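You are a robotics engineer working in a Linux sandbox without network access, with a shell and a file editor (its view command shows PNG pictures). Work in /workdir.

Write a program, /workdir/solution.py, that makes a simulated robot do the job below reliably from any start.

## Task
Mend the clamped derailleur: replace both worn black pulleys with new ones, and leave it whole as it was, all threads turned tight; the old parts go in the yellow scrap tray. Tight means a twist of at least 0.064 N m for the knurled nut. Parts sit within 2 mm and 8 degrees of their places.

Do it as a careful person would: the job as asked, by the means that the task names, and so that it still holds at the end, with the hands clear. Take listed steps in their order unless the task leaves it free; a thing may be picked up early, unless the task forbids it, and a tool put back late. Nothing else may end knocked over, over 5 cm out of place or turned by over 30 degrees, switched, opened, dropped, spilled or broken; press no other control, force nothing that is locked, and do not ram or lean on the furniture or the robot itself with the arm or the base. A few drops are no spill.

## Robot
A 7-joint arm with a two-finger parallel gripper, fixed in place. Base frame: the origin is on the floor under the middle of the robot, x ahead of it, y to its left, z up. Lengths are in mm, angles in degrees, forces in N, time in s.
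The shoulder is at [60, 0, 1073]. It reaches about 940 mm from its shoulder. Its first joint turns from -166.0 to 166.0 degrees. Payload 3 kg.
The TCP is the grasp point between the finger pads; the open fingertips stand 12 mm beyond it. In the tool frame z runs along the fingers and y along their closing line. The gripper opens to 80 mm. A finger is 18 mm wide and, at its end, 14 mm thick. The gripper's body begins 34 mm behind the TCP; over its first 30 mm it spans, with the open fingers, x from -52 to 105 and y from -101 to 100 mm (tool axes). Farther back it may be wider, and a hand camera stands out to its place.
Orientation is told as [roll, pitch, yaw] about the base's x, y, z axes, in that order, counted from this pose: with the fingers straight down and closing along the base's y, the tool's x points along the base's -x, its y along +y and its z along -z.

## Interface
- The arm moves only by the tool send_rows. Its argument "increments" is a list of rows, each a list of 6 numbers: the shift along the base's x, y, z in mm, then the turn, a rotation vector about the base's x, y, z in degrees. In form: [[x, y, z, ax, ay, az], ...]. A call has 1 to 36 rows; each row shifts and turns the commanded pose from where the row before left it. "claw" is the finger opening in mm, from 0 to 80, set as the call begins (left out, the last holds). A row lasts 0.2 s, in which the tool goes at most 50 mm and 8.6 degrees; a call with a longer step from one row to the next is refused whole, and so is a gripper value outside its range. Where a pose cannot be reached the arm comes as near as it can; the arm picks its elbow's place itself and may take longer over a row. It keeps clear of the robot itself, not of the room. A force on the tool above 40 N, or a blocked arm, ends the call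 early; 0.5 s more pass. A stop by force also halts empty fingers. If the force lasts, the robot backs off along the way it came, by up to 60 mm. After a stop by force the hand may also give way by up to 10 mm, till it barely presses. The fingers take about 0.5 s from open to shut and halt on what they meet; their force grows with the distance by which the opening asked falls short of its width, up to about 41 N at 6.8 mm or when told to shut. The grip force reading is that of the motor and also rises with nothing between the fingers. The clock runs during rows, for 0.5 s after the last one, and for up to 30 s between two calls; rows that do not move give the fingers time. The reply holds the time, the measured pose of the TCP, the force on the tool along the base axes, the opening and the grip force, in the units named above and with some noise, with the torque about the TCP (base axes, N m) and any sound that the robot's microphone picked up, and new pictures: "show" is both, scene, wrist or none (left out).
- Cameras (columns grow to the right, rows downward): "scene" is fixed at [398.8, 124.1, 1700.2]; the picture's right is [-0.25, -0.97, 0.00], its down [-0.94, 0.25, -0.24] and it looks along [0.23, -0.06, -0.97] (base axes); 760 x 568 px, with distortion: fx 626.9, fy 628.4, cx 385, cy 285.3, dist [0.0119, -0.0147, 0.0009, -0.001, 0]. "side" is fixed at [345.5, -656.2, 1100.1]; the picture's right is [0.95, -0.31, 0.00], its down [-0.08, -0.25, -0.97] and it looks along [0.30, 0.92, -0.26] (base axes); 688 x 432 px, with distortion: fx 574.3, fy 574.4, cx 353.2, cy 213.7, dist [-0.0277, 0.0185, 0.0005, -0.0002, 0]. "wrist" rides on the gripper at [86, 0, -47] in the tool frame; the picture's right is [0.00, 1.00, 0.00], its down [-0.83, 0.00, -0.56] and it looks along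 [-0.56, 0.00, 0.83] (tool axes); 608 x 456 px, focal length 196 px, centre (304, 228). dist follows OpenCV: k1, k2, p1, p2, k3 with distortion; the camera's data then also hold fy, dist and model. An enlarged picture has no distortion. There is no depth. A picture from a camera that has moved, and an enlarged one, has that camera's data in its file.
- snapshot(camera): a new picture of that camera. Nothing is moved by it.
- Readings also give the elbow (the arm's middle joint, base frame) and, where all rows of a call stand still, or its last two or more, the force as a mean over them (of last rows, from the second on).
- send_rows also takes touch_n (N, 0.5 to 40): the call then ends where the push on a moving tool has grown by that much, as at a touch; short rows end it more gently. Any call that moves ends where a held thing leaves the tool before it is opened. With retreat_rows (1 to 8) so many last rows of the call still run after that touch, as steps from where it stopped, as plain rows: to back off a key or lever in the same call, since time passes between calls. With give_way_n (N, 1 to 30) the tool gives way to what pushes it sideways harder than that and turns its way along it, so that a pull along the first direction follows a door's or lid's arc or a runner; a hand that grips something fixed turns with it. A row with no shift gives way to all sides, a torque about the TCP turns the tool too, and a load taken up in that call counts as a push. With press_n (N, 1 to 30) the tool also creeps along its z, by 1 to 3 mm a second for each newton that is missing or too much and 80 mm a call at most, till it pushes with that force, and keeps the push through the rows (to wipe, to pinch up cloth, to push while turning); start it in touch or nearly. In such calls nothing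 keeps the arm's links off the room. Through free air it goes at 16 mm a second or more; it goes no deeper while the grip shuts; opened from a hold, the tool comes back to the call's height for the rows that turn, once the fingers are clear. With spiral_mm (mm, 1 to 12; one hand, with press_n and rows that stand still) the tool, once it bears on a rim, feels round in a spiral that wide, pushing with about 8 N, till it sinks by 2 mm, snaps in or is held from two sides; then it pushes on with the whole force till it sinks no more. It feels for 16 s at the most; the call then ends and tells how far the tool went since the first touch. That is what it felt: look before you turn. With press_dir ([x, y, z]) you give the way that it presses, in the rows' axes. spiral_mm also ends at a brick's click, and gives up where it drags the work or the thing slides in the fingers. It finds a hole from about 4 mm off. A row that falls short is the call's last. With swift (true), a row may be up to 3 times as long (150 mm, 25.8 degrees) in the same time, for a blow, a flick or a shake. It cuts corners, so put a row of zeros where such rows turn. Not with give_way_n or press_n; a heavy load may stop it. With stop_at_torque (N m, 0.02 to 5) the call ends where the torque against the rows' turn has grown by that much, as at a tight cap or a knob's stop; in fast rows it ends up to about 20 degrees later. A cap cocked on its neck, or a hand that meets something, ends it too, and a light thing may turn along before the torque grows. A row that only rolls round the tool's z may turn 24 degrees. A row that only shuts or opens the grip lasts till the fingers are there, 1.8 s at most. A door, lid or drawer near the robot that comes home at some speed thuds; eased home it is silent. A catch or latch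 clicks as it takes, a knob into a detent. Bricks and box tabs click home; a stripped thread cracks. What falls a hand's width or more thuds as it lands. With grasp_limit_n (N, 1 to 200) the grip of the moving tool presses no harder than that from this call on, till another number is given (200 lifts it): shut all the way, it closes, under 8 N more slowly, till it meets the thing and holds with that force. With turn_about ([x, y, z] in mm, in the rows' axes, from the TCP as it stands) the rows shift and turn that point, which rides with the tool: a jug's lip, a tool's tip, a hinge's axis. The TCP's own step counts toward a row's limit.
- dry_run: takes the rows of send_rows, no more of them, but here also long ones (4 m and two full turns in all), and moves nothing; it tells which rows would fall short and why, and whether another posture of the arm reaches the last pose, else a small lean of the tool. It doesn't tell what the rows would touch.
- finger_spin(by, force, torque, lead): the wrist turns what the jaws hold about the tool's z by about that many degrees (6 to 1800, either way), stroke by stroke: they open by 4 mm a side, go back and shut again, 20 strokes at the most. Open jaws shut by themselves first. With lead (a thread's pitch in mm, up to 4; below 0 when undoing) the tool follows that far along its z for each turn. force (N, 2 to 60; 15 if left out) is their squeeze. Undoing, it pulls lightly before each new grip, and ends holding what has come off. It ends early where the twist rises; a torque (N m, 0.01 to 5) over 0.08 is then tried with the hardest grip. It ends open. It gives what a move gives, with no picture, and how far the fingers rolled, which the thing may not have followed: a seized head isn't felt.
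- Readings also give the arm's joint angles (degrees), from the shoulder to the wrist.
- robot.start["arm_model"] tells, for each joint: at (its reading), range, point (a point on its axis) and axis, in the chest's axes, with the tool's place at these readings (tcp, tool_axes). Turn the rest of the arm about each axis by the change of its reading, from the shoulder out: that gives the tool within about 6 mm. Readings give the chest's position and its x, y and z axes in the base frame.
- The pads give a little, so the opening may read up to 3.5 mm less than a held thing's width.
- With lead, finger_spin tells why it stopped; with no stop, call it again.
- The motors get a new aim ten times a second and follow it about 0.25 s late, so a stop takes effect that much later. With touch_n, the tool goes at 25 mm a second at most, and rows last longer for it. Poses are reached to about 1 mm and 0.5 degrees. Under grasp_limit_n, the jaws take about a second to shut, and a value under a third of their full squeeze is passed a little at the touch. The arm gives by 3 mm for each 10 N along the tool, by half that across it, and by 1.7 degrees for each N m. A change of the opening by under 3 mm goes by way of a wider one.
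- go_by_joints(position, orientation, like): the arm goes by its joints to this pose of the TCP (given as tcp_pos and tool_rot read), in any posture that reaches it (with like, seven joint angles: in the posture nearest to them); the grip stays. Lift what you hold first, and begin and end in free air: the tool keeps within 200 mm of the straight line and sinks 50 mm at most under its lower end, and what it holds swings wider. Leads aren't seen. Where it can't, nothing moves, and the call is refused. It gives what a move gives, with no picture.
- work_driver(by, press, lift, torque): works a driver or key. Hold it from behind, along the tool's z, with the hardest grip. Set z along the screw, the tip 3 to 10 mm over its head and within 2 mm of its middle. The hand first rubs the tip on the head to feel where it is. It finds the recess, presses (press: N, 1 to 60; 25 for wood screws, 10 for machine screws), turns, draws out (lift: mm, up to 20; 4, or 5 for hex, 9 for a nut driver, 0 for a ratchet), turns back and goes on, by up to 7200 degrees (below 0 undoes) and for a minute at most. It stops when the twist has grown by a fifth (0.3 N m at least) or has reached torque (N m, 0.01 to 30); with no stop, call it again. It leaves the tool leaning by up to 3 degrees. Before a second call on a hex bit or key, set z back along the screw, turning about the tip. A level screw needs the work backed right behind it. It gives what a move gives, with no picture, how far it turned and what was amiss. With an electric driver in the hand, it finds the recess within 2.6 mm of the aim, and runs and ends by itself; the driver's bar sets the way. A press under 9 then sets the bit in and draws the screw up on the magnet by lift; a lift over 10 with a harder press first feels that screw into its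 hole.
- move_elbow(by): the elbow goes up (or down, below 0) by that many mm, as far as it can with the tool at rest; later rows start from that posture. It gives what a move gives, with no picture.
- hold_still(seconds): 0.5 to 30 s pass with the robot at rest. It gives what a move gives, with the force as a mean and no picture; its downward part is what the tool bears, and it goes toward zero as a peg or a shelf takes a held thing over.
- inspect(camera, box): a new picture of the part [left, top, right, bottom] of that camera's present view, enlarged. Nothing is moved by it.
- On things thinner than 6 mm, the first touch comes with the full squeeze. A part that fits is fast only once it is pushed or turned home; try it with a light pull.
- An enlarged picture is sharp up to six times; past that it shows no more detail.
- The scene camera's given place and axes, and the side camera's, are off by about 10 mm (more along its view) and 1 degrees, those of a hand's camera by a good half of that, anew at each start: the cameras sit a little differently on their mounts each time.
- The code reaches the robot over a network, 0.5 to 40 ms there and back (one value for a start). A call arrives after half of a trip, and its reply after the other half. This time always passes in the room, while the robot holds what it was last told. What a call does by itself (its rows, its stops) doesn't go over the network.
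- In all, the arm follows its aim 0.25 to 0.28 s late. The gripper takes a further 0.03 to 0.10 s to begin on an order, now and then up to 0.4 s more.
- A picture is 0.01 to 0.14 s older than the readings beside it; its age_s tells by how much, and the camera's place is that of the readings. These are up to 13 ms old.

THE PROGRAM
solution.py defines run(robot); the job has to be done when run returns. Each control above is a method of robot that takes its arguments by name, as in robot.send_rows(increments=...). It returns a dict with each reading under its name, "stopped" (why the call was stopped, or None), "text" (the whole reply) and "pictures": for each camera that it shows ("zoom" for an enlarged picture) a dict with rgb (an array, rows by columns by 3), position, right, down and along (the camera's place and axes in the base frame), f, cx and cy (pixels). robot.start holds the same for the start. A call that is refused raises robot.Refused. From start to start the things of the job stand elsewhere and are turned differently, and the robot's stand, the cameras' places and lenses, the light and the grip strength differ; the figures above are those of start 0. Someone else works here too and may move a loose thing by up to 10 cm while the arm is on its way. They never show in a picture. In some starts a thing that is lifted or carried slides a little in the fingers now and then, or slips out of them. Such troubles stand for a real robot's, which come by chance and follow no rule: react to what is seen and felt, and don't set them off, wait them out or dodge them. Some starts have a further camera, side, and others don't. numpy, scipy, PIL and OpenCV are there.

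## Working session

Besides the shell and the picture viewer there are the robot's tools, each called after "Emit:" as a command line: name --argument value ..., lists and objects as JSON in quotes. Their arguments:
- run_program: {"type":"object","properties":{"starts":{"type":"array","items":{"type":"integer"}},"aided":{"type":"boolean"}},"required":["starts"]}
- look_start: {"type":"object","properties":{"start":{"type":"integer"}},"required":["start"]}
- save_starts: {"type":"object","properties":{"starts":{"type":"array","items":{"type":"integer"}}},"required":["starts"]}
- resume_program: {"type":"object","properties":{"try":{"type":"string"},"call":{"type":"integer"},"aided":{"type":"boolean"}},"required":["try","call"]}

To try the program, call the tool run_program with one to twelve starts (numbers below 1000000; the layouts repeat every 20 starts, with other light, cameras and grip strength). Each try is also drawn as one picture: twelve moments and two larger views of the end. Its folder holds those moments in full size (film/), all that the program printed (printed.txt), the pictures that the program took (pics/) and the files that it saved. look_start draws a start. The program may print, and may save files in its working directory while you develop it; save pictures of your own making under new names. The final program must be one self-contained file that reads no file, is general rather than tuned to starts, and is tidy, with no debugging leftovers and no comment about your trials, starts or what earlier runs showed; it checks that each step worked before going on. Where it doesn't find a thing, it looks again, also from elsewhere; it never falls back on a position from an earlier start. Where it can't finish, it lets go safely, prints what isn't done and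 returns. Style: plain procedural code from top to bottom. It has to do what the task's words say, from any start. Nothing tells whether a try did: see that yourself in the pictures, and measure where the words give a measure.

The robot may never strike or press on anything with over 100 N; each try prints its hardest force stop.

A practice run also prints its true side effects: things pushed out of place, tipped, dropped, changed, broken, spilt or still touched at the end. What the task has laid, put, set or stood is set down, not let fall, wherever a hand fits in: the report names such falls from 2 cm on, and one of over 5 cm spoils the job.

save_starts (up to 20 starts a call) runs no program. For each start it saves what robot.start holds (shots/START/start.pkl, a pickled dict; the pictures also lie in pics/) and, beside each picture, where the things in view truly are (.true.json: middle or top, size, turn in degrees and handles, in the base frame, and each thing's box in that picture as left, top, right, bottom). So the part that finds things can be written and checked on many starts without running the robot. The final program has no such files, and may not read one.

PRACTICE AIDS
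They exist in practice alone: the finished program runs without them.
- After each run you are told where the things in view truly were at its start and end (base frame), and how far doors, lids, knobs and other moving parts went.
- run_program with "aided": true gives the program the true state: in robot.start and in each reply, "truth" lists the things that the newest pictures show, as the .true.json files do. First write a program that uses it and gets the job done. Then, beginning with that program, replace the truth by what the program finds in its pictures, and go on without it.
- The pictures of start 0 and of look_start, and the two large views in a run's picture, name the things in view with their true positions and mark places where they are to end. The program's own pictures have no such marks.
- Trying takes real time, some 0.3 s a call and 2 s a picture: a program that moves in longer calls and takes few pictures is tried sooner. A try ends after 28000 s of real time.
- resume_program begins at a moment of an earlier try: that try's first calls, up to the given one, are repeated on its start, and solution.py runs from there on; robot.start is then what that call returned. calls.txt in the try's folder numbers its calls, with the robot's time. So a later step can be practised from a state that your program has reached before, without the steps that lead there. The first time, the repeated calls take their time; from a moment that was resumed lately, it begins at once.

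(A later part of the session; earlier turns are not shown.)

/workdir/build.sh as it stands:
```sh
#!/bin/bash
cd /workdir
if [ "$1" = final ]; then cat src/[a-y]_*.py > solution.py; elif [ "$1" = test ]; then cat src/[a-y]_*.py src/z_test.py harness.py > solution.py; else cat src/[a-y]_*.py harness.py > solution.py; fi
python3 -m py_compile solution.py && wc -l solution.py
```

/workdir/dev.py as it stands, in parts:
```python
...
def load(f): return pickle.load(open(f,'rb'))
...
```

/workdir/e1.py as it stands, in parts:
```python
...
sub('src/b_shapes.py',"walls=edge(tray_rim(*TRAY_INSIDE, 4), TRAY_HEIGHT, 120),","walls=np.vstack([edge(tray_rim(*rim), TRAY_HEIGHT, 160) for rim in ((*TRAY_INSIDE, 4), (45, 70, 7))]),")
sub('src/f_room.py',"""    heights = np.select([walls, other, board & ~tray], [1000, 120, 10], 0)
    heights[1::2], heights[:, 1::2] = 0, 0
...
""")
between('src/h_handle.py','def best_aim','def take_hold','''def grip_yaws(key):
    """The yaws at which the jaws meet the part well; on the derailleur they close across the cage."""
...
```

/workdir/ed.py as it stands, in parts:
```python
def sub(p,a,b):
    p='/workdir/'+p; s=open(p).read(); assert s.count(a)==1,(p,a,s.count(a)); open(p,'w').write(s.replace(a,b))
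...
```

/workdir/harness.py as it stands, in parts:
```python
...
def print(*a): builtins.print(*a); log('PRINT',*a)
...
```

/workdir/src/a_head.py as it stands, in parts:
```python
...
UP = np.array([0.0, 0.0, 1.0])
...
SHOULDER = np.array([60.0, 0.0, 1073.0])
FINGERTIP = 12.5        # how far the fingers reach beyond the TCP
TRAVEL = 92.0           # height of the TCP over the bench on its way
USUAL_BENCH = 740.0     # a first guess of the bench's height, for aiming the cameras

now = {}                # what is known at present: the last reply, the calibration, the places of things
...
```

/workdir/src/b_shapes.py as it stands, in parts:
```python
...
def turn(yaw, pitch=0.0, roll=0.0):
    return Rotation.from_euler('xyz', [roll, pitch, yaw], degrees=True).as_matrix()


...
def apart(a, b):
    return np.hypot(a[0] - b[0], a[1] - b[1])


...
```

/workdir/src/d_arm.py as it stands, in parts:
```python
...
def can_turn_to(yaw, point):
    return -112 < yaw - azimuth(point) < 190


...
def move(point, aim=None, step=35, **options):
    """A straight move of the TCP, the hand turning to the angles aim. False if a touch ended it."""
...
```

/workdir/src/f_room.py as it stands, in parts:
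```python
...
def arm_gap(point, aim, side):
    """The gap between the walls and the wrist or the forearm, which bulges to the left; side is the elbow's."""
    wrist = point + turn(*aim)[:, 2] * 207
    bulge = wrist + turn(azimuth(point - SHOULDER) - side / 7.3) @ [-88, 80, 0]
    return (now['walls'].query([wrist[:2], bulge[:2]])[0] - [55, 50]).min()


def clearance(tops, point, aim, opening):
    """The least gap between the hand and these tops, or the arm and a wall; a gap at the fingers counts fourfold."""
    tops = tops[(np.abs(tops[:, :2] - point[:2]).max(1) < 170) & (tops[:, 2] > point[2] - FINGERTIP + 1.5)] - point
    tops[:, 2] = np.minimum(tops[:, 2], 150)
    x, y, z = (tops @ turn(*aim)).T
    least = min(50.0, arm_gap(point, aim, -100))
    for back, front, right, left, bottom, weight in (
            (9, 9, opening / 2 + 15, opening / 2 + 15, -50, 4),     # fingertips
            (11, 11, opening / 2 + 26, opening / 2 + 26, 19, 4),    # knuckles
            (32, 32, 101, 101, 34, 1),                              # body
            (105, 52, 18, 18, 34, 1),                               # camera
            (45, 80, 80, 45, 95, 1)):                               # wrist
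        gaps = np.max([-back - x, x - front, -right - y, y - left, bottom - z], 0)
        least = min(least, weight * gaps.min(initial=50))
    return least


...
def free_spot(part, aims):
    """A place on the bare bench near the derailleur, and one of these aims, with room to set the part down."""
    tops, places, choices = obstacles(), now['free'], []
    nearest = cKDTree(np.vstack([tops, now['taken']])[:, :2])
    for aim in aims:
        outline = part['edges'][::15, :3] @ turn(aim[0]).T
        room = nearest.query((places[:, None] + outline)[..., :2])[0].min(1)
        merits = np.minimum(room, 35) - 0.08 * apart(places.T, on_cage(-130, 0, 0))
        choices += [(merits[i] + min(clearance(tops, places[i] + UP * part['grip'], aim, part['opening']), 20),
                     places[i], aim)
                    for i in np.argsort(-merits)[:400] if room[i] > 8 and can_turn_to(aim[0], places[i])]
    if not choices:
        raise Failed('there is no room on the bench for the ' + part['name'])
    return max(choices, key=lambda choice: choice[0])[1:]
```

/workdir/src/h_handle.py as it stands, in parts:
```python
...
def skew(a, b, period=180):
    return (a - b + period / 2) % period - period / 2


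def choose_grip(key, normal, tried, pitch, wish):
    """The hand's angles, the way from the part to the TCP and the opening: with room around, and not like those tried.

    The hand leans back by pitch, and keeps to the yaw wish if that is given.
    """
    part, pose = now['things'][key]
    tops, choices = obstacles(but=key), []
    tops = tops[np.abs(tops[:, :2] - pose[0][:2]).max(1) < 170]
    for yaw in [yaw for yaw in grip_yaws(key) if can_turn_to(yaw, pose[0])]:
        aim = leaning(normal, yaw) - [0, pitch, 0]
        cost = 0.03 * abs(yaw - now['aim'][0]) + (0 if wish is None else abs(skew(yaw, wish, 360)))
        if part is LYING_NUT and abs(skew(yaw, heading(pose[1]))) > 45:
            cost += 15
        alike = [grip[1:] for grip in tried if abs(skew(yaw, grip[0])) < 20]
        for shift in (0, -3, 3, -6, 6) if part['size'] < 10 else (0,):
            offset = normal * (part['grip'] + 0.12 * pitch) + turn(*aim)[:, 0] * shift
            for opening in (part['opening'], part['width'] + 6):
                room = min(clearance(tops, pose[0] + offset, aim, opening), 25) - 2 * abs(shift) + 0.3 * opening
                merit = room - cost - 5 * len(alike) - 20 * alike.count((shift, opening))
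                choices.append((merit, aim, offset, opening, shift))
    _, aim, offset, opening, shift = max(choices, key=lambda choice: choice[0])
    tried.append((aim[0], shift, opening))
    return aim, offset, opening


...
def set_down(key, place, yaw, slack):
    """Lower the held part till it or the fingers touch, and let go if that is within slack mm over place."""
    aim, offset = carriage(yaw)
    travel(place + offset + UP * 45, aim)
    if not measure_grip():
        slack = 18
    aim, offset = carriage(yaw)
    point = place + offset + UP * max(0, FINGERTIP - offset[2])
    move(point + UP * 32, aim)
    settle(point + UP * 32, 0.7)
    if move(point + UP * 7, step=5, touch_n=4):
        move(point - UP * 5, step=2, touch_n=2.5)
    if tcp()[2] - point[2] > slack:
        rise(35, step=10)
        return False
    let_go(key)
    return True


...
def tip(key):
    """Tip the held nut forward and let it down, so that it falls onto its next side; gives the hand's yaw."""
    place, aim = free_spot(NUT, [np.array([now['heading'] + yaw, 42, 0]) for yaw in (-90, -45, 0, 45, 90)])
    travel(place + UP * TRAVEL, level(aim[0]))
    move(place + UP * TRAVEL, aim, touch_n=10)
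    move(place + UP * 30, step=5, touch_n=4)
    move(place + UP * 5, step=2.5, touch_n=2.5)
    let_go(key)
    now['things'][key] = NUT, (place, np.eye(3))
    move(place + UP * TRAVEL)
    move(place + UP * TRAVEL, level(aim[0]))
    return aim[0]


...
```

```bash
cd /workdir && for d in runs/023_*; do echo "=== $d"; ls $d | grep -v "^v0" | tr '\n' ' '; echo; grep -E "PRINT|^    (tip|slip_on|start_thread|sits|choose_grip)|torque|fit kn.* 2 " $d/log.txt | cut -c1-190 ; done
```

```text
=== runs/023_start20
arm.txt calls.txt film film.png log.txt pics printed.txt solution.py state.pkl 
    choose_grip [-4.21, -25.0, -0.0] [0.0, 0.0, 16.7] 28
    fit knurled nut 2 [516.69, 90.81, 739.71] yaw -2.87 slant 0.25 score 0.55 TRUE [517.0, 91.0, 745.0] yaw -133.0 tilt 0
    tip -89.96
    choose_grip [-92.15, -12.0, -0.0] [0.0, 0.0, 15.14] 28
    fit knurled nut 2 [516.43, 162.68, 740.33] yaw 88.05 slant 1.61 score 0.5 TRUE [516.0, 162.0, 748.0] yaw 178.0 tilt 90
    tip -89.96
PRINT flipped
    choose_grip [3.09, 0.0, -0.0] [0.0, 0.0, 13.7] 28
    fit knurled nut 2 [516.27, 156.26, 739.62] yaw 3.49 slant 0.9 score 0.55 TRUE [516.0, 156.0, 745.0] yaw -147.0 tilt 180
    slip_on left nut -4.29
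    choose_grip [-4.8, -25.0, -0.0] [0.0, 0.0, 16.7] 28
    fit knurled nut 2 [517.04, 92.1, 739.61] yaw -5.39 slant 0.69 score 0.49 TRUE [517.0, 92.0, 745.0] yaw -60.0 tilt 180
    tip -89.96
    choose_grip [-90.1, -12.0, -0.0] [0.0, 0.0, 15.14] 28
    fit knurled nut 2 [518.52, 161.81, 740.75] yaw 89.7 slant 7.31 score 0.5 TRUE [518.0, 161.0, 748.0] yaw 180.0 tilt 90
    tip -89.96
    start_thread left nut False
    choose_grip [6.85, 0.0, -0.0] [0.0, 0.0, 13.7] 28
    fit knurled nut 2 [516.3, 158.53, 739.48] yaw -2.94 slant 1.05 score 0.58 TRUE [516.0, 159.0, 745.0] yaw 146.0 tilt 0
    slip_on left nut -0.21
    start_thread left nut True
#331 bring/screw_on/strokes 493.1 667.7 131.3 807.3 r -0.1 0.1 127.9 F 0.0 0.9 0.4 Mz 0.07 w 13.8 g 48.0 j2 36/-31 stopped in row 3: the torque grew by the amount asked | 0.0 0.0 -0.45
#333 bring/screw_on/strokes 495.6 667.8 131.5 808.3 r 0.0 0.0 117.2 F -0.5 1.0 0.5 Mz 0.05 w 14.0 g 47.6 j2 35/-26 stopped in row 4: the torque grew by the amount asked | 0.0 0.0 -0.45
#335 bring/screw_on/strokes 498.3 668.0 131.1 808.1 r 0.0 0.2 116.2 F 1.2 0.9 0.8 Mz 0.07 w 13.9 g 47.9 j2 35/-28 stopped in row 4: the torque grew by the amount asked | 0.0 0.0 -0.45
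    fit knurled nut 2 [667.98, 131.4, 792.88] yaw 7.78 slant 0.69 score 0.57 TRUE [668.0, 131.0, 798.0] yaw -79.0 tilt 0
    sits left nut True [0.12, 0.17, -0.14] 0.69
=== runs/023_start22
arm.txt calls.txt film film.png log.txt pics printed.txt solution.py state.pkl 
    choose_grip [50.0, -25.0, -0.0] [0.0, 0.0, 16.7] 28
    fit knurled nut 2 [394.79, 159.62, 739.78] yaw -1.06 slant 0.29 score 0.57 TRUE [395.0, 160.0, 745.0] yaw -127.0 tilt 0
PRINT flipped
    choose_grip [18.87, 0.0, -0.0] [0.0, 0.0, 13.7] 28
    fit knurled nut 2 [394.92, 159.37, 739.78] yaw -0.48 slant 0.8 score 0.53 TRUE [395.0, 160.0, 745.0] yaw -127.0 tilt 0
    slip_on left nut -0.27
    start_thread left nut True
#208 bring/screw_on/strokes 308.5 617.8 180.8 807.4 r 0.2 -0.1 45.9 F 0.4 -0.5 0.6 Mz -0.09 w 13.9 g 40.0 j2 39/-112 stopped in row 5: the torque grew by the amount asked | 0.0 0.0 -0.45
#210 bring/screw_on/strokes 311.6 618.2 180.6 807.7 r 0.1 -0.1 133.0 F 0.6 0.2 0.7 Mz 0.03 w 13.7 g 39.4 j2 46/-160 stopped in row 3: the torque grew by the amount asked | 0.0 0.0 -0.45
#212 bring/screw_on/strokes 314.4 617.9 181.7 807.8 r 0.2 -0.2 108.3 F -1.7 2.6 0.9 Mz 0.04 w 13.8 g 40.2 j2 44/-145 stopped in row 4: the torque grew by the amount asked | 0.0 0.0 -0.45
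    fit knurled nut 2 [617.84, 181.14, 792.74] yaw -5.13 slant 0.44 score 0.58 TRUE [618.0, 181.0, 798.0] yaw -12.0 tilt 0
    sits left nut True [-0.2, 0.09, -0.33] 0.44
=== runs/023_start26
arm.txt calls.txt film film.png log.txt pics printed.txt solution.py state.pkl 
    choose_grip [28.41, -25.0, -0.0] [0.0, 0.0, 16.7] 28
    fit knurled nut 2 [516.75, 191.61, 740.06] yaw -1.21 slant 0.71 score 0.57 TRUE [517.0, 192.0, 745.0] yaw -122.0 tilt 0
    tip 89.95
    choose_grip [89.71, -12.0, -0.0] [0.0, 0.0, 15.14] 28
    fit knurled nut 2 [516.64, 186.72, 739.65] yaw 89.43 slant 9.49 score 0.38 TRUE [517.0, 186.0, 748.0] yaw -1.0 tilt 90
    tip 89.95
PRINT flipped
    choose_grip [90.39, 0.0, -0.0] [0.0, 0.0, 13.7] 28
    fit knurled nut 2 [516.82, 190.33, 740.1] yaw 0.42 slant 0.57 score 0.53 
    slip_on left nut -3.61
    choose_grip [28.73, -25.0, -0.0] [0.0, 0.0, 16.7] 28
    fit knurled nut 2 [516.49, 190.39, 739.94] yaw -0.38 slant 0.78 score 0.56 TRUE [517.0, 191.0, 745.0] yaw 59.0 tilt 180
    tip 89.95
    choose_grip [90.34, -12.0, -0.0] [0.0, 0.0, 15.14] 28
    fit knurled nut 2 [517.26, 186.05, 739.95] yaw 89.93 slant 5.19 score 0.39 TRUE [518.0, 185.0, 748.0] yaw 180.0 tilt 90
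    tip 89.95
    start_thread left nut False
    choose_grip [88.97, 0.0, -0.0] [0.0, 0.0, 13.7] 28
    fit knurled nut 2 [515.94, 191.97, 739.78] yaw -0.03 slant 0.66 score 0.52 TRUE [516.0, 192.0, 745.0] yaw -111.0 tilt 0
PRINT The knurled nut slipped out of the fingers; looking for it.
    choose_grip [1.81, 0.0, -0.0] [0.0, 0.0, 13.7] 28
    fit knurled nut 2 [573.23, 220.97, 739.71] yaw 1.34 slant 0.58 score 0.5 TRUE [574.0, 221.0, 745.0] yaw -107.0 tilt 180
    slip_on left nut -3.86
    choose_grip [29.93, -25.0, -0.0] [0.0, 0.0, 16.7] 28
    fit knurled nut 2 [516.72, 190.83, 739.84] yaw 1.98 slant 0.73 score 0.55 TRUE [517.0, 191.0, 745.0] yaw -20.0 tilt 180
    tip 89.95
    choose_grip [90.32, -12.0, -0.0] [0.0, 0.0, 15.14] 28
    fit knurled nut 2 [512.05, 184.89, 739.79] yaw 90.01 slant 9.09 score 0.38 TRUE [513.0, 184.0, 747.0] yaw 0.0 tilt 90
    tip 89.95
    start_thread left nut False
    choose_grip [88.48, 0.0, -0.0] [0.0, 0.0, 13.7] 28
    fit knurled nut 2 [515.34, 192.8, 739.71] yaw -2.23 slant 0.54 score 0.56 TRUE [515.0, 192.0, 745.0] yaw -12.0 tilt 0
    slip_on left nut -0.02
    start_thread left nut True
#440 bring/screw_on/strokes 624.9 667.4 230.6 807.0 r 0.0 -0.2 48.7 F 1.1 0.0 -0.4 Mz -0.04 w 13.9 g 47.1 j2 39/-30 stopped in row 5: the torque grew by the amount asked | 0.0 0.0 -0.45
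#442 bring/screw_on/strokes 628.1 668.5 230.3 807.6 r -0.1 -0.1 129.0 F -0.2 -0.4 1.0 Mz 0.06 w 14.2 g 47.9 j2 43/-76 stopped in row 3: the torque grew by the amount asked | 0.0 0.0 -0.45
#444 bring/screw_on/strokes 630.8 668.3 230.2 808.1 r 0.0 -0.2 112.4 F 0.4 -1.5 0.0 Mz 0.1 w 13.5 g 48.2 j2 42/-67 stopped in row 4: the torque grew by the amount asked | 0.0 0.0 -0.45
    fit knurled nut 2 [667.97, 230.99, 793.05] yaw -1.62 slant 0.15 score 0.57 TRUE [668.0, 231.0, 798.0] yaw 33.0 tilt 0
    sits left nut True [0.05, 0.05, -0.15] 0.15
=== runs/023_start29
arm.txt calls.txt film film.png log.txt pics printed.txt solution.py state.pkl 
    choose_grip [33.0, -25.0, -0.0] [0.0, 0.0, 16.7] 28
    fit knurled nut 2 [274.84, 531.15, 739.88] yaw 2.67 slant 0.61 score 0.61 TRUE [275.0, 531.0, 745.0] yaw -81.0 tilt 0
    tip 134.84
    choose_grip [134.88, -12.0, -0.0] [0.0, 0.0, 15.14] 28
    fit knurled nut 2 [263.28, 465.66, 740.18] yaw 134.76 slant 3.44 score 0.38 TRUE [264.0, 466.0, 748.0] yaw 45.0 tilt 90
    tip 134.84
PRINT flipped
    choose_grip [138.05, 0.0, -0.0] [0.0, 0.0, 13.7] 28
    fit knurled nut 2 [259.2, 469.48, 739.95] yaw -2.27 slant 0.3 score 0.56 TRUE [259.0, 470.0, 745.0] yaw 60.0 tilt 180
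    slip_on left nut -5.8
    choose_grip [36.03, -25.0, -0.0] [0.0, 0.0, 16.7] 28
    fit knurled nut 2 [276.49, 532.66, 739.73] yaw 7.45 slant 0.23 score 0.56 TRUE [276.0, 533.0, 745.0] yaw 56.0 tilt 180
    tip 134.84
    choose_grip [134.33, -12.0, -0.0] [0.0, 0.0, 15.14] 28
    fit knurled nut 2 [261.78, 464.23, 741.0] yaw 134.26 slant 3.07 score 0.37 TRUE [261.0, 465.0, 748.0] yaw -136.0 tilt 90
    tip 134.84
    start_thread left nut False
    choose_grip [131.13, 0.0, -0.0] [0.0, 0.0, 13.7] 28
    fit knurled nut 2 [257.26, 468.49, 739.88] yaw 1.15 slant 0.62 score 0.55 TRUE [257.0, 468.0, 745.0] yaw -53.0 tilt 0
    slip_on left nut 0.32
    start_thread left nut True
#345 bring/screw_on/strokes 508.5 344.3 671.9 807.5 r 0.2 -0.1 97.7 F 0.8 1.6 0.8 Mz 0.03 w 14.0 g 35.9 j2 53/-48 stopped in row 5: the torque grew by the amount asked | 0.0 0.0 -0.45
#347 bring/screw_on/strokes 511.8 344.3 671.2 807.3 r 0.0 -0.1 174.9 F -0.6 -0.7 0.5 Mz 0.0 w 14.3 g 35.7 j2 57/-81 stopped in row 2: the torque grew by the amount asked | 0.0 0.0 -0.45
#349 bring/screw_on/strokes 514.4 344.7 671.1 807.4 r 0.0 -0.1 169.0 F 1.3 -0.4 0.5 Mz 0.04 w 13.6 g 36.0 j2 57/-77 stopped in row 3: the torque grew by the amount asked | 0.0 0.0 -0.45
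    fit knurled nut 2 [344.22, 671.08, 793.19] yaw 2.53 slant 0.41 score 0.54 TRUE [344.0, 671.0, 798.0] yaw -91.0 tilt 0
    sits left nut True [-0.13, 0.02, -0.08] 0.41
```

```bash
cd /workdir && grep -n -A14 "choose_grip \[50.0" runs/023_start22/log.txt | cut -c1-220; python3 ev.py 023
```

```text
178:    choose_grip [50.0, -25.0, -0.0] [0.0, 0.0, 16.7] 28
179-#117 turn_over/pick/open_to 174.7 394.5 159.6 831.7 r -0.1 0.0 90.0 F 0.33 0.47 -0.17 Mz 0.03 w 28.2 g 0.1 j2 5/-27 | 0.0 0.0 0.0
180-#118 pick/travel/move 177.1 394.4 157.7 831.7 r 0.2 -24.7 49.8 F 0.0 -0.4 -0.2 Mz -0.02 w 28.2 g 0.0 j2 23/-119 | 0.38 -0.7 0.38
181-#119 pick/travel/move 178.0 395.8 159.3 796.1 r 0.0 -25.5 50.0 F -0.1 0.1 0.5 Mz -0.01 w 28.2 g 0.0 j2 33/-151 | 0.48 1.2 -36.37
182-#120 turn_over/pick/look 178.7 395.6 159.2 796.0 r 0.0 -25.4 49.9 F 0.09 0.14 0.18 Mz 0.03 w 28.2 g 0.0 j2 33/-151 | 0.0 0.0 0.0
183-#121 turn_over/pick/look PIC
184-    fit knurled nut 2 [394.79, 159.62, 739.78] yaw -1.06 slant 0.29 score 0.57 TRUE [395.0, 160.0, 745.0] yaw -127.0 tilt 0
185-    fit knurled nut 1 [394.63, 159.59, 739.86] yaw -0.83 slant 0.18 score 0.63 TRUE [395.0, 160.0, 745.0] yaw -127.0 tilt 0
186-#122 turn_over/pick/move 180.1 394.3 159.6 787.9 r -0.2 -24.9 50.0 F 1.0 0.4 0.3 Mz -0.01 w 28.2 g 0.1 j2 34/-153 | -0.81 0.42 -7.52
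187-#123 pick/settle/move 180.8 394.2 159.6 787.7 r -0.2 -24.9 50.0 F -0.4 -0.3 0.5 Mz 0.01 w 28.2 g 0.0 j2 34/-149 | 0.39 0.02 0.47
188-#124 pick/settle/move 181.6 395.2 159.2 789.0 r 0.5 -25.2 50.2 F -0.4 -0.3 0.6 Mz 0.04 w 28.2 g 0.1 j2 34/-155 | 0.47 0.02 0.63
189-#125 pick/settle/move 182.3 394.7 159.9 788.5 r -0.2 -24.9 50.0 F 0.3 0.4 0.7 Mz -0.03 w 28.2 g 0.1 j2 34/-151 | -0.33 0.34 -0.41
190-#126 turn_over/pick/move 184.0 396.2 159.8 767.1 r 0.4 -24.7 49.7 F -0.5 0.5 -0.6 Mz 0.0 w 28.2 g 0.1 j2 31/-112 out of reach, approached as far as the arm can: row 6 (row 6: joint 6 at its end (1 is at the shoulder)
191-#127 pick/settle/move 184.8 395.6 159.9 765.6 r 0.4 -24.7 49.8 F 0.6 -0.3 0.5 Mz 0.01 w 28.2 g 0.1 j2 32/-117 out of reach, approached as far as the arm can: row 1 (row 1: joint 6 at its end (1 is at the shoulder); s
192-#128 pick/settle/move 185.5 395.9 159.9 764.3 r 0.4 -24.7 49.8 F -0.3 0.3 0.3 Mz 0.01 w 28.2 g 0.1 j2 32/-114 out of reach, approached as far as the arm can: row 1 (row 1: joint 6 at its end (1 is at the shoulder); s
023_start20 cpu 51.0
   #128 turn_over/tip/move (517.8,155.3,755.2) y-89.8 F[0, 1, 0] w14.0 stopped in row 8: touch
   #156 turn_over/tip/move (516.3,154.6,755.0) y-89.7 F[1, 0, 1] w13.8 stopped in row 9: touch
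   #160 PRINT flipped
   #219 turn_over/tip/move (518.0,155.8,755.3) y-89.7 F[0, 0, 1] w14.0 stopped in row 9: touch
   #248 turn_over/tip/move (516.3,155.3,755.3) y-90.2 F[0, 0, 0] w13.8 stopped in row 9: touch
   #252    start_thread left nut False
023_start22 cpu 21.74
   #126 turn_over/pick/move (396.2,159.8,767.1) y49.7 F[0, 0, -1] w28.2 out of reach, approached as far as the arm can: row 6 (row 6: joint 6 
   #127 pick/settle/move (395.6,159.9,765.6) y49.8 F[1, 0, 0] w28.2 out of reach, approached as far as the arm can: row 1 (row 1: joint 6 
   #128 pick/settle/move (395.9,159.9,764.3) y49.8 F[0, 0, 0] w28.2 out of reach, approached as far as the arm can: row 1 (row 1: joint 6 
   #129 pick/settle/move (395.8,159.8,763.1) y49.8 F[0, 0, 0] w28.2 out of reach, approached as far as the arm can: row 1 (row 1: joint 6 
   #130 pick/settle/move (396.0,159.4,761.5) y50.1 F[1, 0, 0] w28.2 out of reach, approached as far as the arm can: row 1 (row 1: joint 6 
   #131 PRINT flipped
023_start26 cpu 72.9
   #129 turn_over/tip/move (517.3,192.8,755.1) y89.9 F[0, 0, 0] w13.9 stopped in row 8: touch
   #154 turn_over/tip/move (517.0,190.7,755.1) y89.9 F[0, 0, 1] w13.6 stopped in row 8: touch
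   #158 PRINT flipped
   #225 turn_over/tip/move (516.8,191.9,755.2) y90.0 F[0, 0, 0] w14.0 stopped in row 8: touch
   #249 turn_over/tip/move (517.2,191.8,755.2) y90.1 F[0, -1, 0] w13.8 stopped in row 8: touch
   #253    start_thread left nut False
   #268 PRINT The knurled nut slipped out of the fingers; looking for it.
   #338 turn_over/tip/move (516.3,191.3,755.3) y90.2 F[0, 0, 0] w13.6 stopped in row 9: touch
   #365 turn_over/tip/move (516.8,192.7,755.2) y89.6 F[0, 1, 0] w13.8 stopped in row 8: touch
   #369    start_thread left nut False
023_start29 cpu 50.5
   #133 turn_over/tip/move (258.0,470.5,755.2) y135.1 F[0, 1, 1] w13.5 stopped in row 9: touch
   #159 turn_over/tip/move (257.7,471.3,755.0) y135.0 F[0, -1, 0] w13.9 stopped in row 8: touch
   #163 PRINT flipped
   #192 screw_on/start_thread/slip_on (344.7,671.1,806.2) y-179.8 F[-2, -1, 3] w13.8 the tool went since the first touch: [-0.5, -0.3, -7.5] stopped in row
   #232 turn_over/tip/move (257.2,470.3,755.0) y135.0 F[0, 0, 0] w13.9 stopped in row 9: touch
   #257 turn_over/tip/move (256.7,470.2,755.3) y135.5 F[-1, 0, 0] w13.5 stopped in row 8: touch
   #261    start_thread left nut False
   #285    measure_grip [0.12, -0.33, -13.52] [3.49, 0.7, -128.08]
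```

```bash
cd /workdir && python3 -c "
import pickle,glob,numpy as np
s=pickle.load(open(sorted(glob.glob('shots/*/start.pkl'))[0],'rb'))
for j in s['arm_model']['joints'] if isinstance(s['arm_model'],dict) and 'joints' in s['arm_model'] else s['arm_model']: print(j)
A=np.vstack([np.loadtxt(f) for f in glob.glob('runs/02[123]_*/arm.txt')])
print(A.shape)
r=np.hypot(A[:,1]-60,A[:,2]); low=(A[:,3]<770)&(np.abs(A[:,4])<2)&(np.abs(A[:,5])<2)
for a in range(250,800,25):
    m=low&(r>=a)&(r<a+25)
    if m.any(): print(a,m.sum(),np.round(np.percentile(A[m,15],[0,50,100]),1))
"; awk '$1>=118 && $1<=131' runs/023_start22/arm.txt
```

```text
at
range
point
axis
slides
tcp
tool_axes
(11682, 17)
350 12 [3.3 5.2 9.4]
375 40 [ 2.8  4.4 10.6]
400 30 [ 6.7  9.1 12. ]
425 89 [ 8.1 10.7 18.7]
450 68 [10.7 14.2 19.6]
475 118 [13.3 16.8 21.8]
500 98 [15.7 19.2 23.1]
525 90 [19.2 22.1 27.3]
550 70 [21.9 25.  27.4]
575 41 [25.1 27.5 31.5]
600 8 [29.1 30.8 33.5]
625 19 [31.7 33.9 36.5]
650 12 [39.2 40.5 44.1]
675 18 [38.6 42.6 48.3]
700 15 [41.5 45.3 48.2]
725 24 [47.5 49.  53.2]
750 20 [50.6 53.8 57.1]
775 5 [56.4 56.6 57.7]
118 394.4 157.7 831.7 0.2 -24.7 49.8 217.8 -57.4 1354.8 -48.9 22.6 70.9 170.6 22.1 -21.3 -55.6
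119 395.8 159.3 796.1 0.0 -25.5 50.0 268.3 -68.6 1313.0 -36.1 32.8 56.3 167.6 22.0 -30.2 -60.7
120 395.6 159.2 796.0 0.0 -25.4 49.9 268.3 -68.6 1313.0 -35.9 32.8 56.2 167.6 22.1 -30.3 -60.7
122 394.3 159.6 787.9 -0.2 -24.9 50.0 281.4 -64.1 1307.1 -33.5 34.3 54.0 166.9 22.6 -31.6 -61.4
123 394.2 159.6 787.7 -0.2 -24.9 50.0 275.9 -61.7 1307.9 -33.5 34.4 53.9 167.0 22.6 -31.7 -61.4
124 395.2 159.2 789.0 0.5 -25.2 50.2 275.8 -69.5 1305.0 -35.0 34.3 54.5 167.0 21.4 -30.6 -61.5
125 394.7 159.9 788.5 -0.2 -24.9 50.0 281.0 -62.2 1306.6 -33.5 34.1 54.0 166.9 22.5 -31.4 -61.2
126 396.2 159.8 767.1 0.4 -24.7 49.7 285.6 -16.8 1305.3 -15.2 31.4 30.6 165.7 -1.3 -32.5 -39.5
127 395.6 159.9 765.6 0.4 -24.7 49.8 291.2 -19.9 1303.5 -15.1 31.8 30.5 165.6 -1.2 -32.7 -39.8
128 395.9 159.9 764.3 0.4 -24.7 49.8 292.9 -15.9 1298.1 -14.9 32.2 30.3 165.5 -1.2 -32.9 -39.9
129 395.8 159.8 763.1 0.4 -24.7 49.8 293.7 -16.4 1301.6 -14.7 32.5 30.1 165.4 -1.1 -33.1 -40.1
130 396.0 159.4 761.5 0.3 -24.5 50.1 294.9 -17.6 1301.4 -14.4 32.6 29.8 165.2 -1.0 -32.9 -40.4
131 395.6 159.4 794.3 -0.1 -24.9 50.0 258.3 -17.0 1333.9 -19.2 24.3 34.7 168.4 -3.8 -28.5 -35.6
```

```bash
cd /workdir && cat ed.py && cp -r src bak/src_$(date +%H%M) && python3 - <<'E'
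from ed import sub
sub('src/a_head.py','''FINGERTIP = 12.5        # how far the fingers reach beyond the TCP
''','''FINGERTIP = 12.5        # how far the fingers reach beyond the TCP
WRIST = 207.0           # how far the wrist is behind it
''')
sub('src/f_room.py','''    wrist = point + turn(*aim)[:, 2] * 207
''','''    wrist = point + turn(*aim)[:, 2] * WRIST
''')
sub('src/f_room.py','''def clearance(tops''','''def cramp(point, aim):
    """How much too near the shoulder the wrist comes; a hand that leans out from there runs a joint to its end."""
    return max(0.0, 340 - apart(point + turn(*aim)[:, 2] * WRIST, SHOULDER))


def clearance(tops''')
sub('src/f_room.py','''        choices += [(merits[i] + min(clearance(tops, places[i] + UP * part['grip'], aim, part['opening']), 20),
                     places[i], aim)
                    for i in np.argsort(-merits)[:400] if room[i] > 8 and can_turn_to(aim[0], places[i])]
''','''        for i in np.argsort(-merits)[:400]:
            if room[i] > 8 and can_turn_to(aim[0], places[i]):
                gap = clearance(tops, places[i] + UP * part['grip'], aim, part['opening'])
                choices.append((merits[i] + min(gap, 20) - 0.3 * cramp(places[i], aim), places[i], aim))
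''')
sub('src/h_handle.py','''        cost = 0.03 * abs(yaw - now['aim'][0]) + (0 if wish is None else abs(skew(yaw, wish, 360)))
''','''        cost = 0.03 * abs(yaw - now['aim'][0]) + 0.3 * cramp(pose[0], aim)
        if wish is not None:
            cost += abs(skew(yaw, wish, 360))
''')
E
./build.sh test
```

```text
def sub(p,a,b):
    p='/workdir/'+p; s=open(p).read(); assert s.count(a)==1,(p,a,s.count(a)); open(p,'w').write(s.replace(a,b))
def between(p,a,b,new):
    p='/workdir/'+p; s=open(p).read(); i=s.index(a); j=s.index(b,i) if b else len(s); open(p,'w').write(s[:i]+new+s[j:])
1262 solution.py
```

Emit:
run_program --starts '[22,21,25,33]' --aided true

```text
start 22: the program ran to its end; ended at 495 s after 334 calls; force stops 1, the hardest at 40 N; side effects: none; picture: runs/024_start22/film.png
truly, at the start (base frame, mm): cage plate middle [618.0, 145.0, 795.0], turned -90.0 degrees; new red pulley middle [557.0, 38.0, 762.0], turned -89.0 degrees; new red pulley middle [557.0, -37.0, 762.0], turned -89.0 degrees; knurled nut middle [618.0, 181.0, 798.0], turned -90.0 degrees; knurled nut middle [618.0, 109.0, 798.0], turned -90.0 degrees; worn black pulley middle [618.0, 181.0, 787.0], turned -90.0 degrees; worn black pulley middle [618.0, 109.0, 787.0], turned -90.0 degrees; yellow scrap tray top [523.0, 165.0, 747.0], turned 126.0 degrees; yellow scrap tray middle [522.0, 165.0, 756.0], turned 126.0 degrees; peg board middle [607.0, 1.0, 751.0], turned -89.0 degrees; shiny fourteen-tooth sprocket middle [558.0, -140.0, 777.0], turned -90.0 degrees
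truly, at the end (base frame, mm): cage plate middle [618.0, 145.0, 795.0], turned -90.0 degrees; new red pulley middle [557.0, 38.0, 762.0], turned -89.0 degrees; new red pulley middle [557.0, -37.0, 762.0], turned -89.0 degrees; knurled nut middle [618.0, 181.0, 798.0], turned -64.0 degrees; knurled nut middle [618.0, 109.0, 798.0], turned -90.0 degrees; worn black pulley middle [618.0, 181.0, 787.0], turned -90.0 degrees; worn black pulley middle [618.0, 109.0, 787.0], turned -90.0 degrees; yellow scrap tray top [523.0, 165.0, 747.0], turned 126.0 degrees; yellow scrap tray middle [522.0, 165.0, 756.0], turned 126.0 degrees; peg board middle [607.0, 1.0, 751.0], turned -89.0 degrees; leaflet middle [922.0, 91.0, 873.0], turned -90.0 degrees; shiny twenty-five-tooth sprocket middle [655.0, -140.0, 799.0], turned -90.0 degrees; shiny twenty-two-tooth sprocket middle [702.0, -140.0, 793.0], turned -90.0 degrees; shiny thirty-two-tooth sprocket middle [751.0, -140.0, 813.0], turned -90.0 degrees; shiny eighteen-tooth sprocket middle [606.0, -140.0, 785.0], turned -90.0 degrees; slotted block middle [653.0, -140.0, 751.0], turned -90.0 degrees

start 21: the program ran to its end; ended at 487 s after 335 calls; force stops 0; side effects: none; picture: runs/024_start21/film.png
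truly, at the start (base frame, mm): cage plate middle [618.0, 195.0, 795.0], turned -90.0 degrees; new red pulley middle [544.0, 93.0, 762.0], turned -91.0 degrees; new red pulley middle [543.0, 17.0, 762.0], turned -91.0 degrees; knurled nut middle [618.0, 231.0, 798.0], turned -90.0 degrees; knurled nut middle [618.0, 159.0, 798.0], turned -90.0 degrees; worn black pulley middle [618.0, 231.0, 787.0], turned -90.0 degrees; worn black pulley middle [618.0, 159.0, 787.0], turned -90.0 degrees; yellow scrap tray top [658.0, 350.0, 744.0], turned -90.0 degrees; shiny fourteen-tooth sprocket middle [558.0, -90.0, 777.0], turned -90.0 degrees; shiny eighteen-tooth sprocket middle [606.0, -90.0, 785.0], turned -90.0 degrees; peg board middle [594.0, 54.0, 751.0], turned -91.0 degrees; shiny twenty-five-tooth sprocket middle [655.0, -90.0, 799.0], turned -90.0 degrees; slotted block middle [653.0, -90.0, 751.0], turned -90.0 degrees; sprocket spacer middle [557.0, -212.0, 767.0], turned -90.0 degrees; shiny twenty-two-tooth sprocket middle [702.0, -90.0, 793.0], turned -90.0 degrees
truly, at the end (base frame, mm): cage plate middle [618.0, 195.0, 795.0], turned -90.0 degrees; new red pulley middle [544.0, 93.0, 762.0], turned -91.0 degrees; new red pulley middle [543.0, 17.0, 762.0], turned -91.0 degrees; knurled nut middle [618.0, 231.0, 798.0], turned -37.0 degrees; knurled nut middle [618.0, 159.0, 798.0], turned -90.0 degrees; worn black pulley middle [618.0, 231.0, 787.0], turned -90.0 degrees; worn black pulley middle [618.0, 159.0, 787.0], turned -90.0 degrees; yellow scrap tray top [658.0, 350.0, 744.0], turned -90.0 degrees; yellow scrap tray middle [658.0, 350.0, 753.0], turned -90.0 degrees; peg board middle [594.0, 54.0, 751.0], turned -91.0 degrees; leaflet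 middle [912.0, 171.0, 873.0], turned -92.0 degrees; shiny twenty-five-tooth sprocket middle [655.0, -90.0, 799.0], turned -90.0 degrees; shiny twenty-two-tooth sprocket middle [702.0, -90.0, 793.0], turned -90.0 degrees; shiny thirty-two-tooth sprocket middle [751.0, -90.0, 813.0], turned -90.0 degrees; shiny eighteen-tooth sprocket middle [606.0, -90.0, 785.0], turned -90.0 degrees; slotted block middle [653.0, -90.0, 751.0], turned -90.0 degrees

start 25: the program ran to its end; ended at 448 s after 285 calls; force stops 0; side effects: none; picture: runs/024_start25/film.png
truly, at the start (base frame, mm): cage plate middle [668.0, 195.0, 795.0], turned -90.0 degrees; new red pulley middle [623.0, 83.0, 762.0], turned -92.0 degrees; new red pulley middle [621.0, 7.0, 762.0], turned -92.0 degrees; knurled nut middle [668.0, 231.0, 798.0], turned -90.0 degrees; knurled nut middle [668.0, 159.0, 798.0], turned -90.0 degrees; worn black pulley middle [668.0, 231.0, 787.0], turned -90.0 degrees; worn black pulley middle [668.0, 159.0, 787.0], turned -90.0 degrees; yellow scrap tray top [677.0, 323.0, 747.0], turned 171.0 degrees; shiny fourteen-tooth sprocket middle [608.0, -90.0, 777.0], turned -90.0 degrees; peg board middle [672.0, 43.0, 751.0], turned -92.0 degrees; shiny eighteen-tooth sprocket middle [656.0, -90.0, 785.0], turned -90.0 degrees; shiny twenty-five-tooth sprocket middle [705.0, -90.0, 799.0], turned -90.0 degrees; slotted block middle [703.0, -90.0, 751.0], turned -90.0 degrees; shiny twenty-two-tooth sprocket middle [752.0, -90.0, 793.0], turned -90.0 degrees; yellow scrap tray middle [677.0, 324.0, 756.0], turned 171.0 degrees; sprocket spacer middle [607.0, -212.0, 767.0], turned -90.0 degrees
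truly, at the end (base frame, mm): cage plate middle [668.0, 195.0, 795.0], turned -90.0 degrees; new red pulley middle [623.0, 83.0, 762.0], turned -92.0 degrees; new red pulley middle [621.0, 7.0, 762.0], turned -92.0 degrees; knurled nut middle [668.0, 231.0, 798.0], turned 27.0 degrees; knurled nut middle [668.0, 159.0, 798.0], turned -90.0 degrees; worn black pulley middle [668.0, 231.0, 787.0], turned -90.0 degrees; worn black pulley middle [668.0, 159.0, 787.0], turned -90.0 degrees; yellow scrap tray top [677.0, 323.0, 747.0], turned 171.0 degrees; yellow scrap tray middle [677.0, 324.0, 756.0], turned 171.0 degrees; peg board middle [672.0, 43.0, 751.0], turned -92.0 degrees; leaflet middle [970.0, 176.0, 873.0], turned -94.0 degrees; shiny twenty-five-tooth sprocket middle [705.0, -90.0, 799.0], turned -90.0 degrees; shiny twenty-two-tooth sprocket middle [752.0, -90.0, 793.0], turned -90.0 degrees; shiny thirty-two-tooth sprocket middle [801.0, -90.0, 813.0], turned -90.0 degrees; shiny eighteen-tooth sprocket middle [656.0, -90.0, 785.0], turned -90.0 degrees; slotted block middle [703.0, -90.0, 751.0], turned -90.0 degrees

start 33: the program ran to its end; ended at 510 s after 351 calls; force stops 0; side effects: none; picture: runs/024_start33/film.png
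truly, at the start (base frame, mm): cage plate middle [618.0, 295.0, 795.0], turned -90.0 degrees; new red pulley middle [620.0, 190.0, 762.0], turned -89.0 degrees; new red pulley middle [621.0, 114.0, 762.0], turned -89.0 degrees; knurled nut middle [618.0, 331.0, 798.0], turned -90.0 degrees; knurled nut middle [618.0, 259.0, 798.0], turned -90.0 degrees; worn black pulley middle [618.0, 331.0, 787.0], turned -90.0 degrees; worn black pulley middle [618.0, 259.0, 787.0], turned -90.0 degrees; yellow scrap tray top [658.0, 450.0, 744.0], turned -90.0 degrees; shiny fourteen-tooth sprocket middle [558.0, 10.0, 777.0], turned -90.0 degrees; shiny eighteen-tooth sprocket middle [606.0, 10.0, 785.0], turned -90.0 degrees; shiny twenty-five-tooth sprocket middle [655.0, 10.0, 799.0], turned -90.0 degrees; sprocket spacer middle [557.0, -112.0, 767.0], turned -90.0 degrees; shiny twenty-two-tooth sprocket middle [702.0, 10.0, 793.0], turned -90.0 degrees; slotted block middle [653.0, 10.0, 751.0], turned -90.0 degrees; sprocket spacer middle [621.0, -112.0, 767.0], turned -90.0 degrees; shiny thirty-two-tooth sprocket middle [751.0, 10.0, 813.0], turned -90.0 degrees
truly, at the end (base frame, mm): cage plate middle [618.0, 295.0, 795.0], turned -90.0 degrees; new red pulley middle [620.0, 190.0, 762.0], turned -89.0 degrees; new red pulley middle [621.0, 114.0, 762.0], turned -89.0 degrees; knurled nut middle [618.0, 331.0, 798.0], turned -83.0 degrees; knurled nut middle [618.0, 259.0, 798.0], turned -90.0 degrees; worn black pulley middle [618.0, 331.0, 787.0], turned -90.0 degrees; worn black pulley middle [618.0, 259.0, 787.0], turned -90.0 degrees; yellow scrap tray top [658.0, 450.0, 744.0], turned -90.0 degrees; yellow scrap tray middle [658.0, 450.0, 753.0], turned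 -90.0 degrees; peg board middle [671.0, 153.0, 751.0], turned -89.0 degrees; leaflet middle [907.0, 294.0, 873.0], turned -93.0 degrees; shiny twenty-five-tooth sprocket middle [655.0, 10.0, 799.0], turned -90.0 degrees; shiny twenty-two-tooth sprocket middle [702.0, 10.0, 793.0], turned -90.0 degrees; shiny thirty-two-tooth sprocket middle [751.0, 10.0, 813.0], turned -90.0 degrees; shiny eighteen-tooth sprocket middle [606.0, 10.0, 785.0], turned -90.0 degrees; slotted block middle [653.0, 10.0, 751.0], turned -90.0 degrees
```

```bash
cd /workdir && python3 ev.py 024; for d in runs/024_*; do echo "=== $d"; grep -E "PRINT|^    (tip|slip_on|start_thread|sits)|fit kn.* 2 " $d/log.txt | cut -c1-150 ; done
```

```text
024_start21 cpu 50.36
   #137 turn_over/tip/move (466.5,192.7,755.0) y89.9 F[0, 1, 1] w13.6 stopped in row 8: touch
   #161 turn_over/tip/move (466.6,193.0,755.0) y90.2 F[0, 0, 0] w13.8 stopped in row 8: touch
   #165 PRINT flipped
   #185 screw_on/start_thread/slip_on (617.5,230.9,806.7) y134.7 F[-1, 1, 5] w14.2 the tool went since the first touch: [-1.0, 0.1, -0.1] stopped in row 
   #219 turn_over/tip/move (466.8,192.6,755.2) y89.8 F[0, 1, 1] w13.8 stopped in row 8: touch
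   #242 turn_over/tip/move (467.5,192.6,755.2) y90.2 F[0, 0, 0] w13.8 stopped in row 8: touch
   #246    start_thread left nut False
024_start22 cpu 48.7
   #130 turn_over/tip/move (403.9,88.1,755.4) y-90.5 F[1, 1, 0] w14.1 stopped in row 8: touch
   #152 turn_over/tip/move (403.5,88.1,755.2) y-90.1 F[0, 0, 0] w13.9 stopped in row 8: touch
   #156 PRINT flipped
   #212 turn_over/tip/move (403.2,87.3,755.1) y-90.0 F[0, 0, 0] w14.0 stopped in row 8: the force on the tool passed its limit at 40 N (the 
   #240 turn_over/tip/move (404.1,88.3,755.1) y-89.8 F[0, 0, 0] w13.9 stopped in row 8: touch
   #244    start_thread left nut False
024_start25 cpu 40.46
   #132 turn_over/tip/move (516.1,191.7,755.2) y-90.4 F[0, -1, 1] w13.9 stopped in row 9: touch
   #153 turn_over/tip/move (516.2,191.6,755.1) y-90.4 F[0, 0, 0] w10.0 stopped in row 9: touch
   #157 PRINT flipped
   #177 bring/tip/move (516.9,191.3,755.1) y-90.4 F[-1, 0, 0] w13.9 stopped in row 9: touch
   #221 screw_on/start_thread/slip_on (668.8,230.5,811.1) y134.7 F[0, -1, 6] w13.7 the tool went since the first touch: [0.0, 0.0, -0.1] stopped in row 2
024_start33 cpu 48.68
   #136 turn_over/tip/move (466.7,291.2,755.1) y90.0 F[-1, 0, 1] w13.7 stopped in row 8: touch
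   #161 turn_over/tip/move (466.5,291.6,755.0) y90.1 F[0, 0, 2] w13.9 stopped in row 8: touch
   #165 PRINT flipped
   #230 turn_over/tip/move (468.1,291.8,755.1) y90.1 F[0, 0, 2] w13.7 stopped in row 8: touch
   #253 turn_over/tip/move (466.7,291.1,755.3) y90.4 F[0, 0, 1] w13.7 stopped in row 8: touch
   #257    start_thread left nut False
   #285 screw_on/start_thread/slip_on (618.2,330.9,811.3) y135.0 F[0, 1, 5] w14.0 the tool went since the first touch: [0.0, 0.0, -0.1] stopped in row 2
=== runs/024_start21
    fit knurled nut 2 [467.84, 191.46, 739.69] yaw -5.07 slant 0.28 score 0.56 TRUE [468.0, 191.0, 745.0] yaw -53.0 tilt 0
    tip 89.99
    fit knurled nut 2 [464.67, 185.02, 740.62] yaw 90.62 slant 1.27 score 0.37 TRUE [465.0, 185.0, 748.0] yaw 1.0 tilt 90
    tip 89.99
PRINT flipped
    fit knurled nut 2 [466.42, 190.95, 740.14] yaw -5.3 slant 0.25 score 0.51 TRUE [466.0, 191.0, 745.0] yaw 61.0 tilt 180
    slip_on left nut -5.64
    fit knurled nut 2 [467.31, 190.05, 740.16] yaw 5.14 slant 0.53 score 0.54 
    tip 89.99
    fit knurled nut 2 [467.93, 184.11, 741.05] yaw 90.45 slant 6.6 score 0.36 TRUE [467.0, 185.0, 748.0] yaw 0.0 tilt 90
    tip 89.99
    start_thread left nut False
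    fit knurled nut 2 [467.54, 189.13, 740.89] yaw 2.24 slant 0.96 score 0.53 TRUE [467.0, 190.0, 745.0] yaw -79.0 tilt 0
    slip_on left nut 0.27
    start_thread left nut True
    fit knurled nut 2 [617.85, 231.2, 793.35] yaw -6.37 slant 0.05 score 0.56 TRUE [618.0, 231.0, 798.0] yaw -37.0 tilt 0
    sits left nut True [-0.02, 0.02, 0.25] 0.05
=== runs/024_start22
    fit knurled nut 2 [394.95, 161.61, 739.75] yaw -3.51 slant 0.38 score 0.6 TRUE [395.0, 162.0, 745.0] yaw -126.0 tilt 0
    tip -90.13
    fit knurled nut 2 [403.3, 95.68, 740.44] yaw 87.81 slant 3.81 score 0.49 TRUE [403.0, 95.0, 748.0] yaw 178.0 tilt 90
    tip -90.13
PRINT flipped
    fit knurled nut 2 [403.2, 90.24, 739.74] yaw 0.55 slant 0.37 score 0.54 TRUE [403.0, 90.0, 745.0] yaw 171.0 tilt 180
    slip_on left nut -4.37
    fit knurled nut 2 [394.55, 159.34, 739.86] yaw -0.11 slant 0.03 score 0.53 TRUE [394.0, 159.0, 745.0] yaw -69.0 tilt 180
    tip -90.13
    fit knurled nut 2 [404.99, 93.62, 740.23] yaw 91.66 slant 9.19 score 0.49 TRUE [404.0, 94.0, 748.0] yaw -178.0 tilt 90
    tip -90.13
    start_thread left nut False
    fit knurled nut 2 [404.9, 89.39, 740.0] yaw -2.43 slant 1.07 score 0.58 TRUE [405.0, 89.0, 745.0] yaw 130.0 tilt 0
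    slip_on left nut 0.12
    start_thread left nut True
    fit knurled nut 2 [618.26, 181.0, 793.1] yaw -0.37 slant 1.01 score 0.6 TRUE [618.0, 181.0, 798.0] yaw -64.0 tilt 0
    sits left nut True [0.17, 0.08, 0.01] 1.01
=== runs/024_start25
    fit knurled nut 2 [516.54, 191.56, 739.82] yaw -0.15 slant 0.43 score 0.58 TRUE [517.0, 191.0, 745.0] yaw -130.0 tilt 0
    tip -90.13
    fit knurled nut 2 [515.92, 198.3, 740.37] yaw 87.64 slant 4.83 score 0.61 TRUE [515.0, 198.0, 748.0] yaw -2.0 tilt 90
    tip -90.13
PRINT flipped
    fit knurled nut 2 [516.69, 200.71, 739.84] yaw 177.77 slant 4.89 score 0.51 TRUE [516.0, 200.0, 748.0] yaw -93.0 tilt 90
    tip -90.13
    fit knurled nut 2 [517.05, 193.69, 739.77] yaw -3.42 slant 0.89 score 0.57 TRUE [517.0, 194.0, 745.0] yaw -168.0 tilt 0
    slip_on left nut -0.34
    slip_on left nut -0.33
    start_thread left nut True
    fit knurled nut 2 [667.93, 231.06, 792.94] yaw -3.16 slant 0.49 score 0.55 TRUE [668.0, 231.0, 798.0] yaw 27.0 tilt 0
    sits left nut True [-0.15, 0.17, -0.17] 0.49
=== runs/024_start33
    fit knurled nut 2 [467.16, 291.6, 739.88] yaw -3.83 slant 0.57 score 0.59 TRUE [467.0, 292.0, 745.0] yaw -133.0 tilt 0
    tip 90.13
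    fit knurled nut 2 [465.52, 283.45, 741.08] yaw 92.4 slant 3.12 score 0.38 TRUE [465.0, 284.0, 748.0] yaw -178.0 tilt 90
    tip 90.13
PRINT flipped
    fit knurled nut 2 [466.8, 290.69, 739.96] yaw -0.88 slant 0.87 score 0.52 TRUE [466.0, 291.0, 745.0] yaw 138.0 tilt 180
    slip_on left nut -3.31
    fit knurled nut 2 [466.45, 290.21, 740.06] yaw -0.08 slant 0.28 score 0.55 TRUE [466.0, 291.0, 745.0] yaw 140.0 tilt 180
    tip 90.13
    fit knurled nut 2 [463.18, 284.79, 740.27] yaw 90.23 slant 4.57 score 0.4 TRUE [464.0, 285.0, 748.0] yaw 180.0 tilt 90
    tip 90.13
    start_thread left nut False
    fit knurled nut 2 [467.37, 290.82, 739.8] yaw -3.75 slant 0.49 score 0.55 TRUE [467.0, 291.0, 745.0] yaw -114.0 tilt 0
    slip_on left nut -0.41
    start_thread left nut True
    fit knurled nut 2 [618.09, 330.82, 793.49] yaw 2.32 slant 0.18 score 0.59 TRUE [618.0, 331.0, 798.0] yaw -83.0 tilt 0
    sits left nut True [0.16, -0.08, 0.37] 0.18
```

```bash
cd /workdir && python3 - <<'E'
from ed import sub
sub('src/h_handle.py','''    move(place + UP * 30, step=5, touch_n=4)
    move(place + UP * 5, step=2.5, touch_n=2.5)
''','''    if move(place + UP * 23, step=5, touch_n=4):
        move(place + UP * 5, step=1.2, touch_n=2.5)
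''')
sub('src/h_handle.py','''        move(point - UP * 5, step=2, touch_n=2.5)
''','''        move(point - UP * 5, step=1.2, touch_n=2.5)
''')
E
./build.sh
cat > ok.py <<'E'
import sys,glob,re,json
for d in sorted(glob.glob(f'/workdir/runs/{sys.argv[1]}*')):
    print(d.split('/')[-1], open(d+'/printed.txt').read().strip().replace('\n',' | ')[:300])
E
```

```text
1248 solution.py
```

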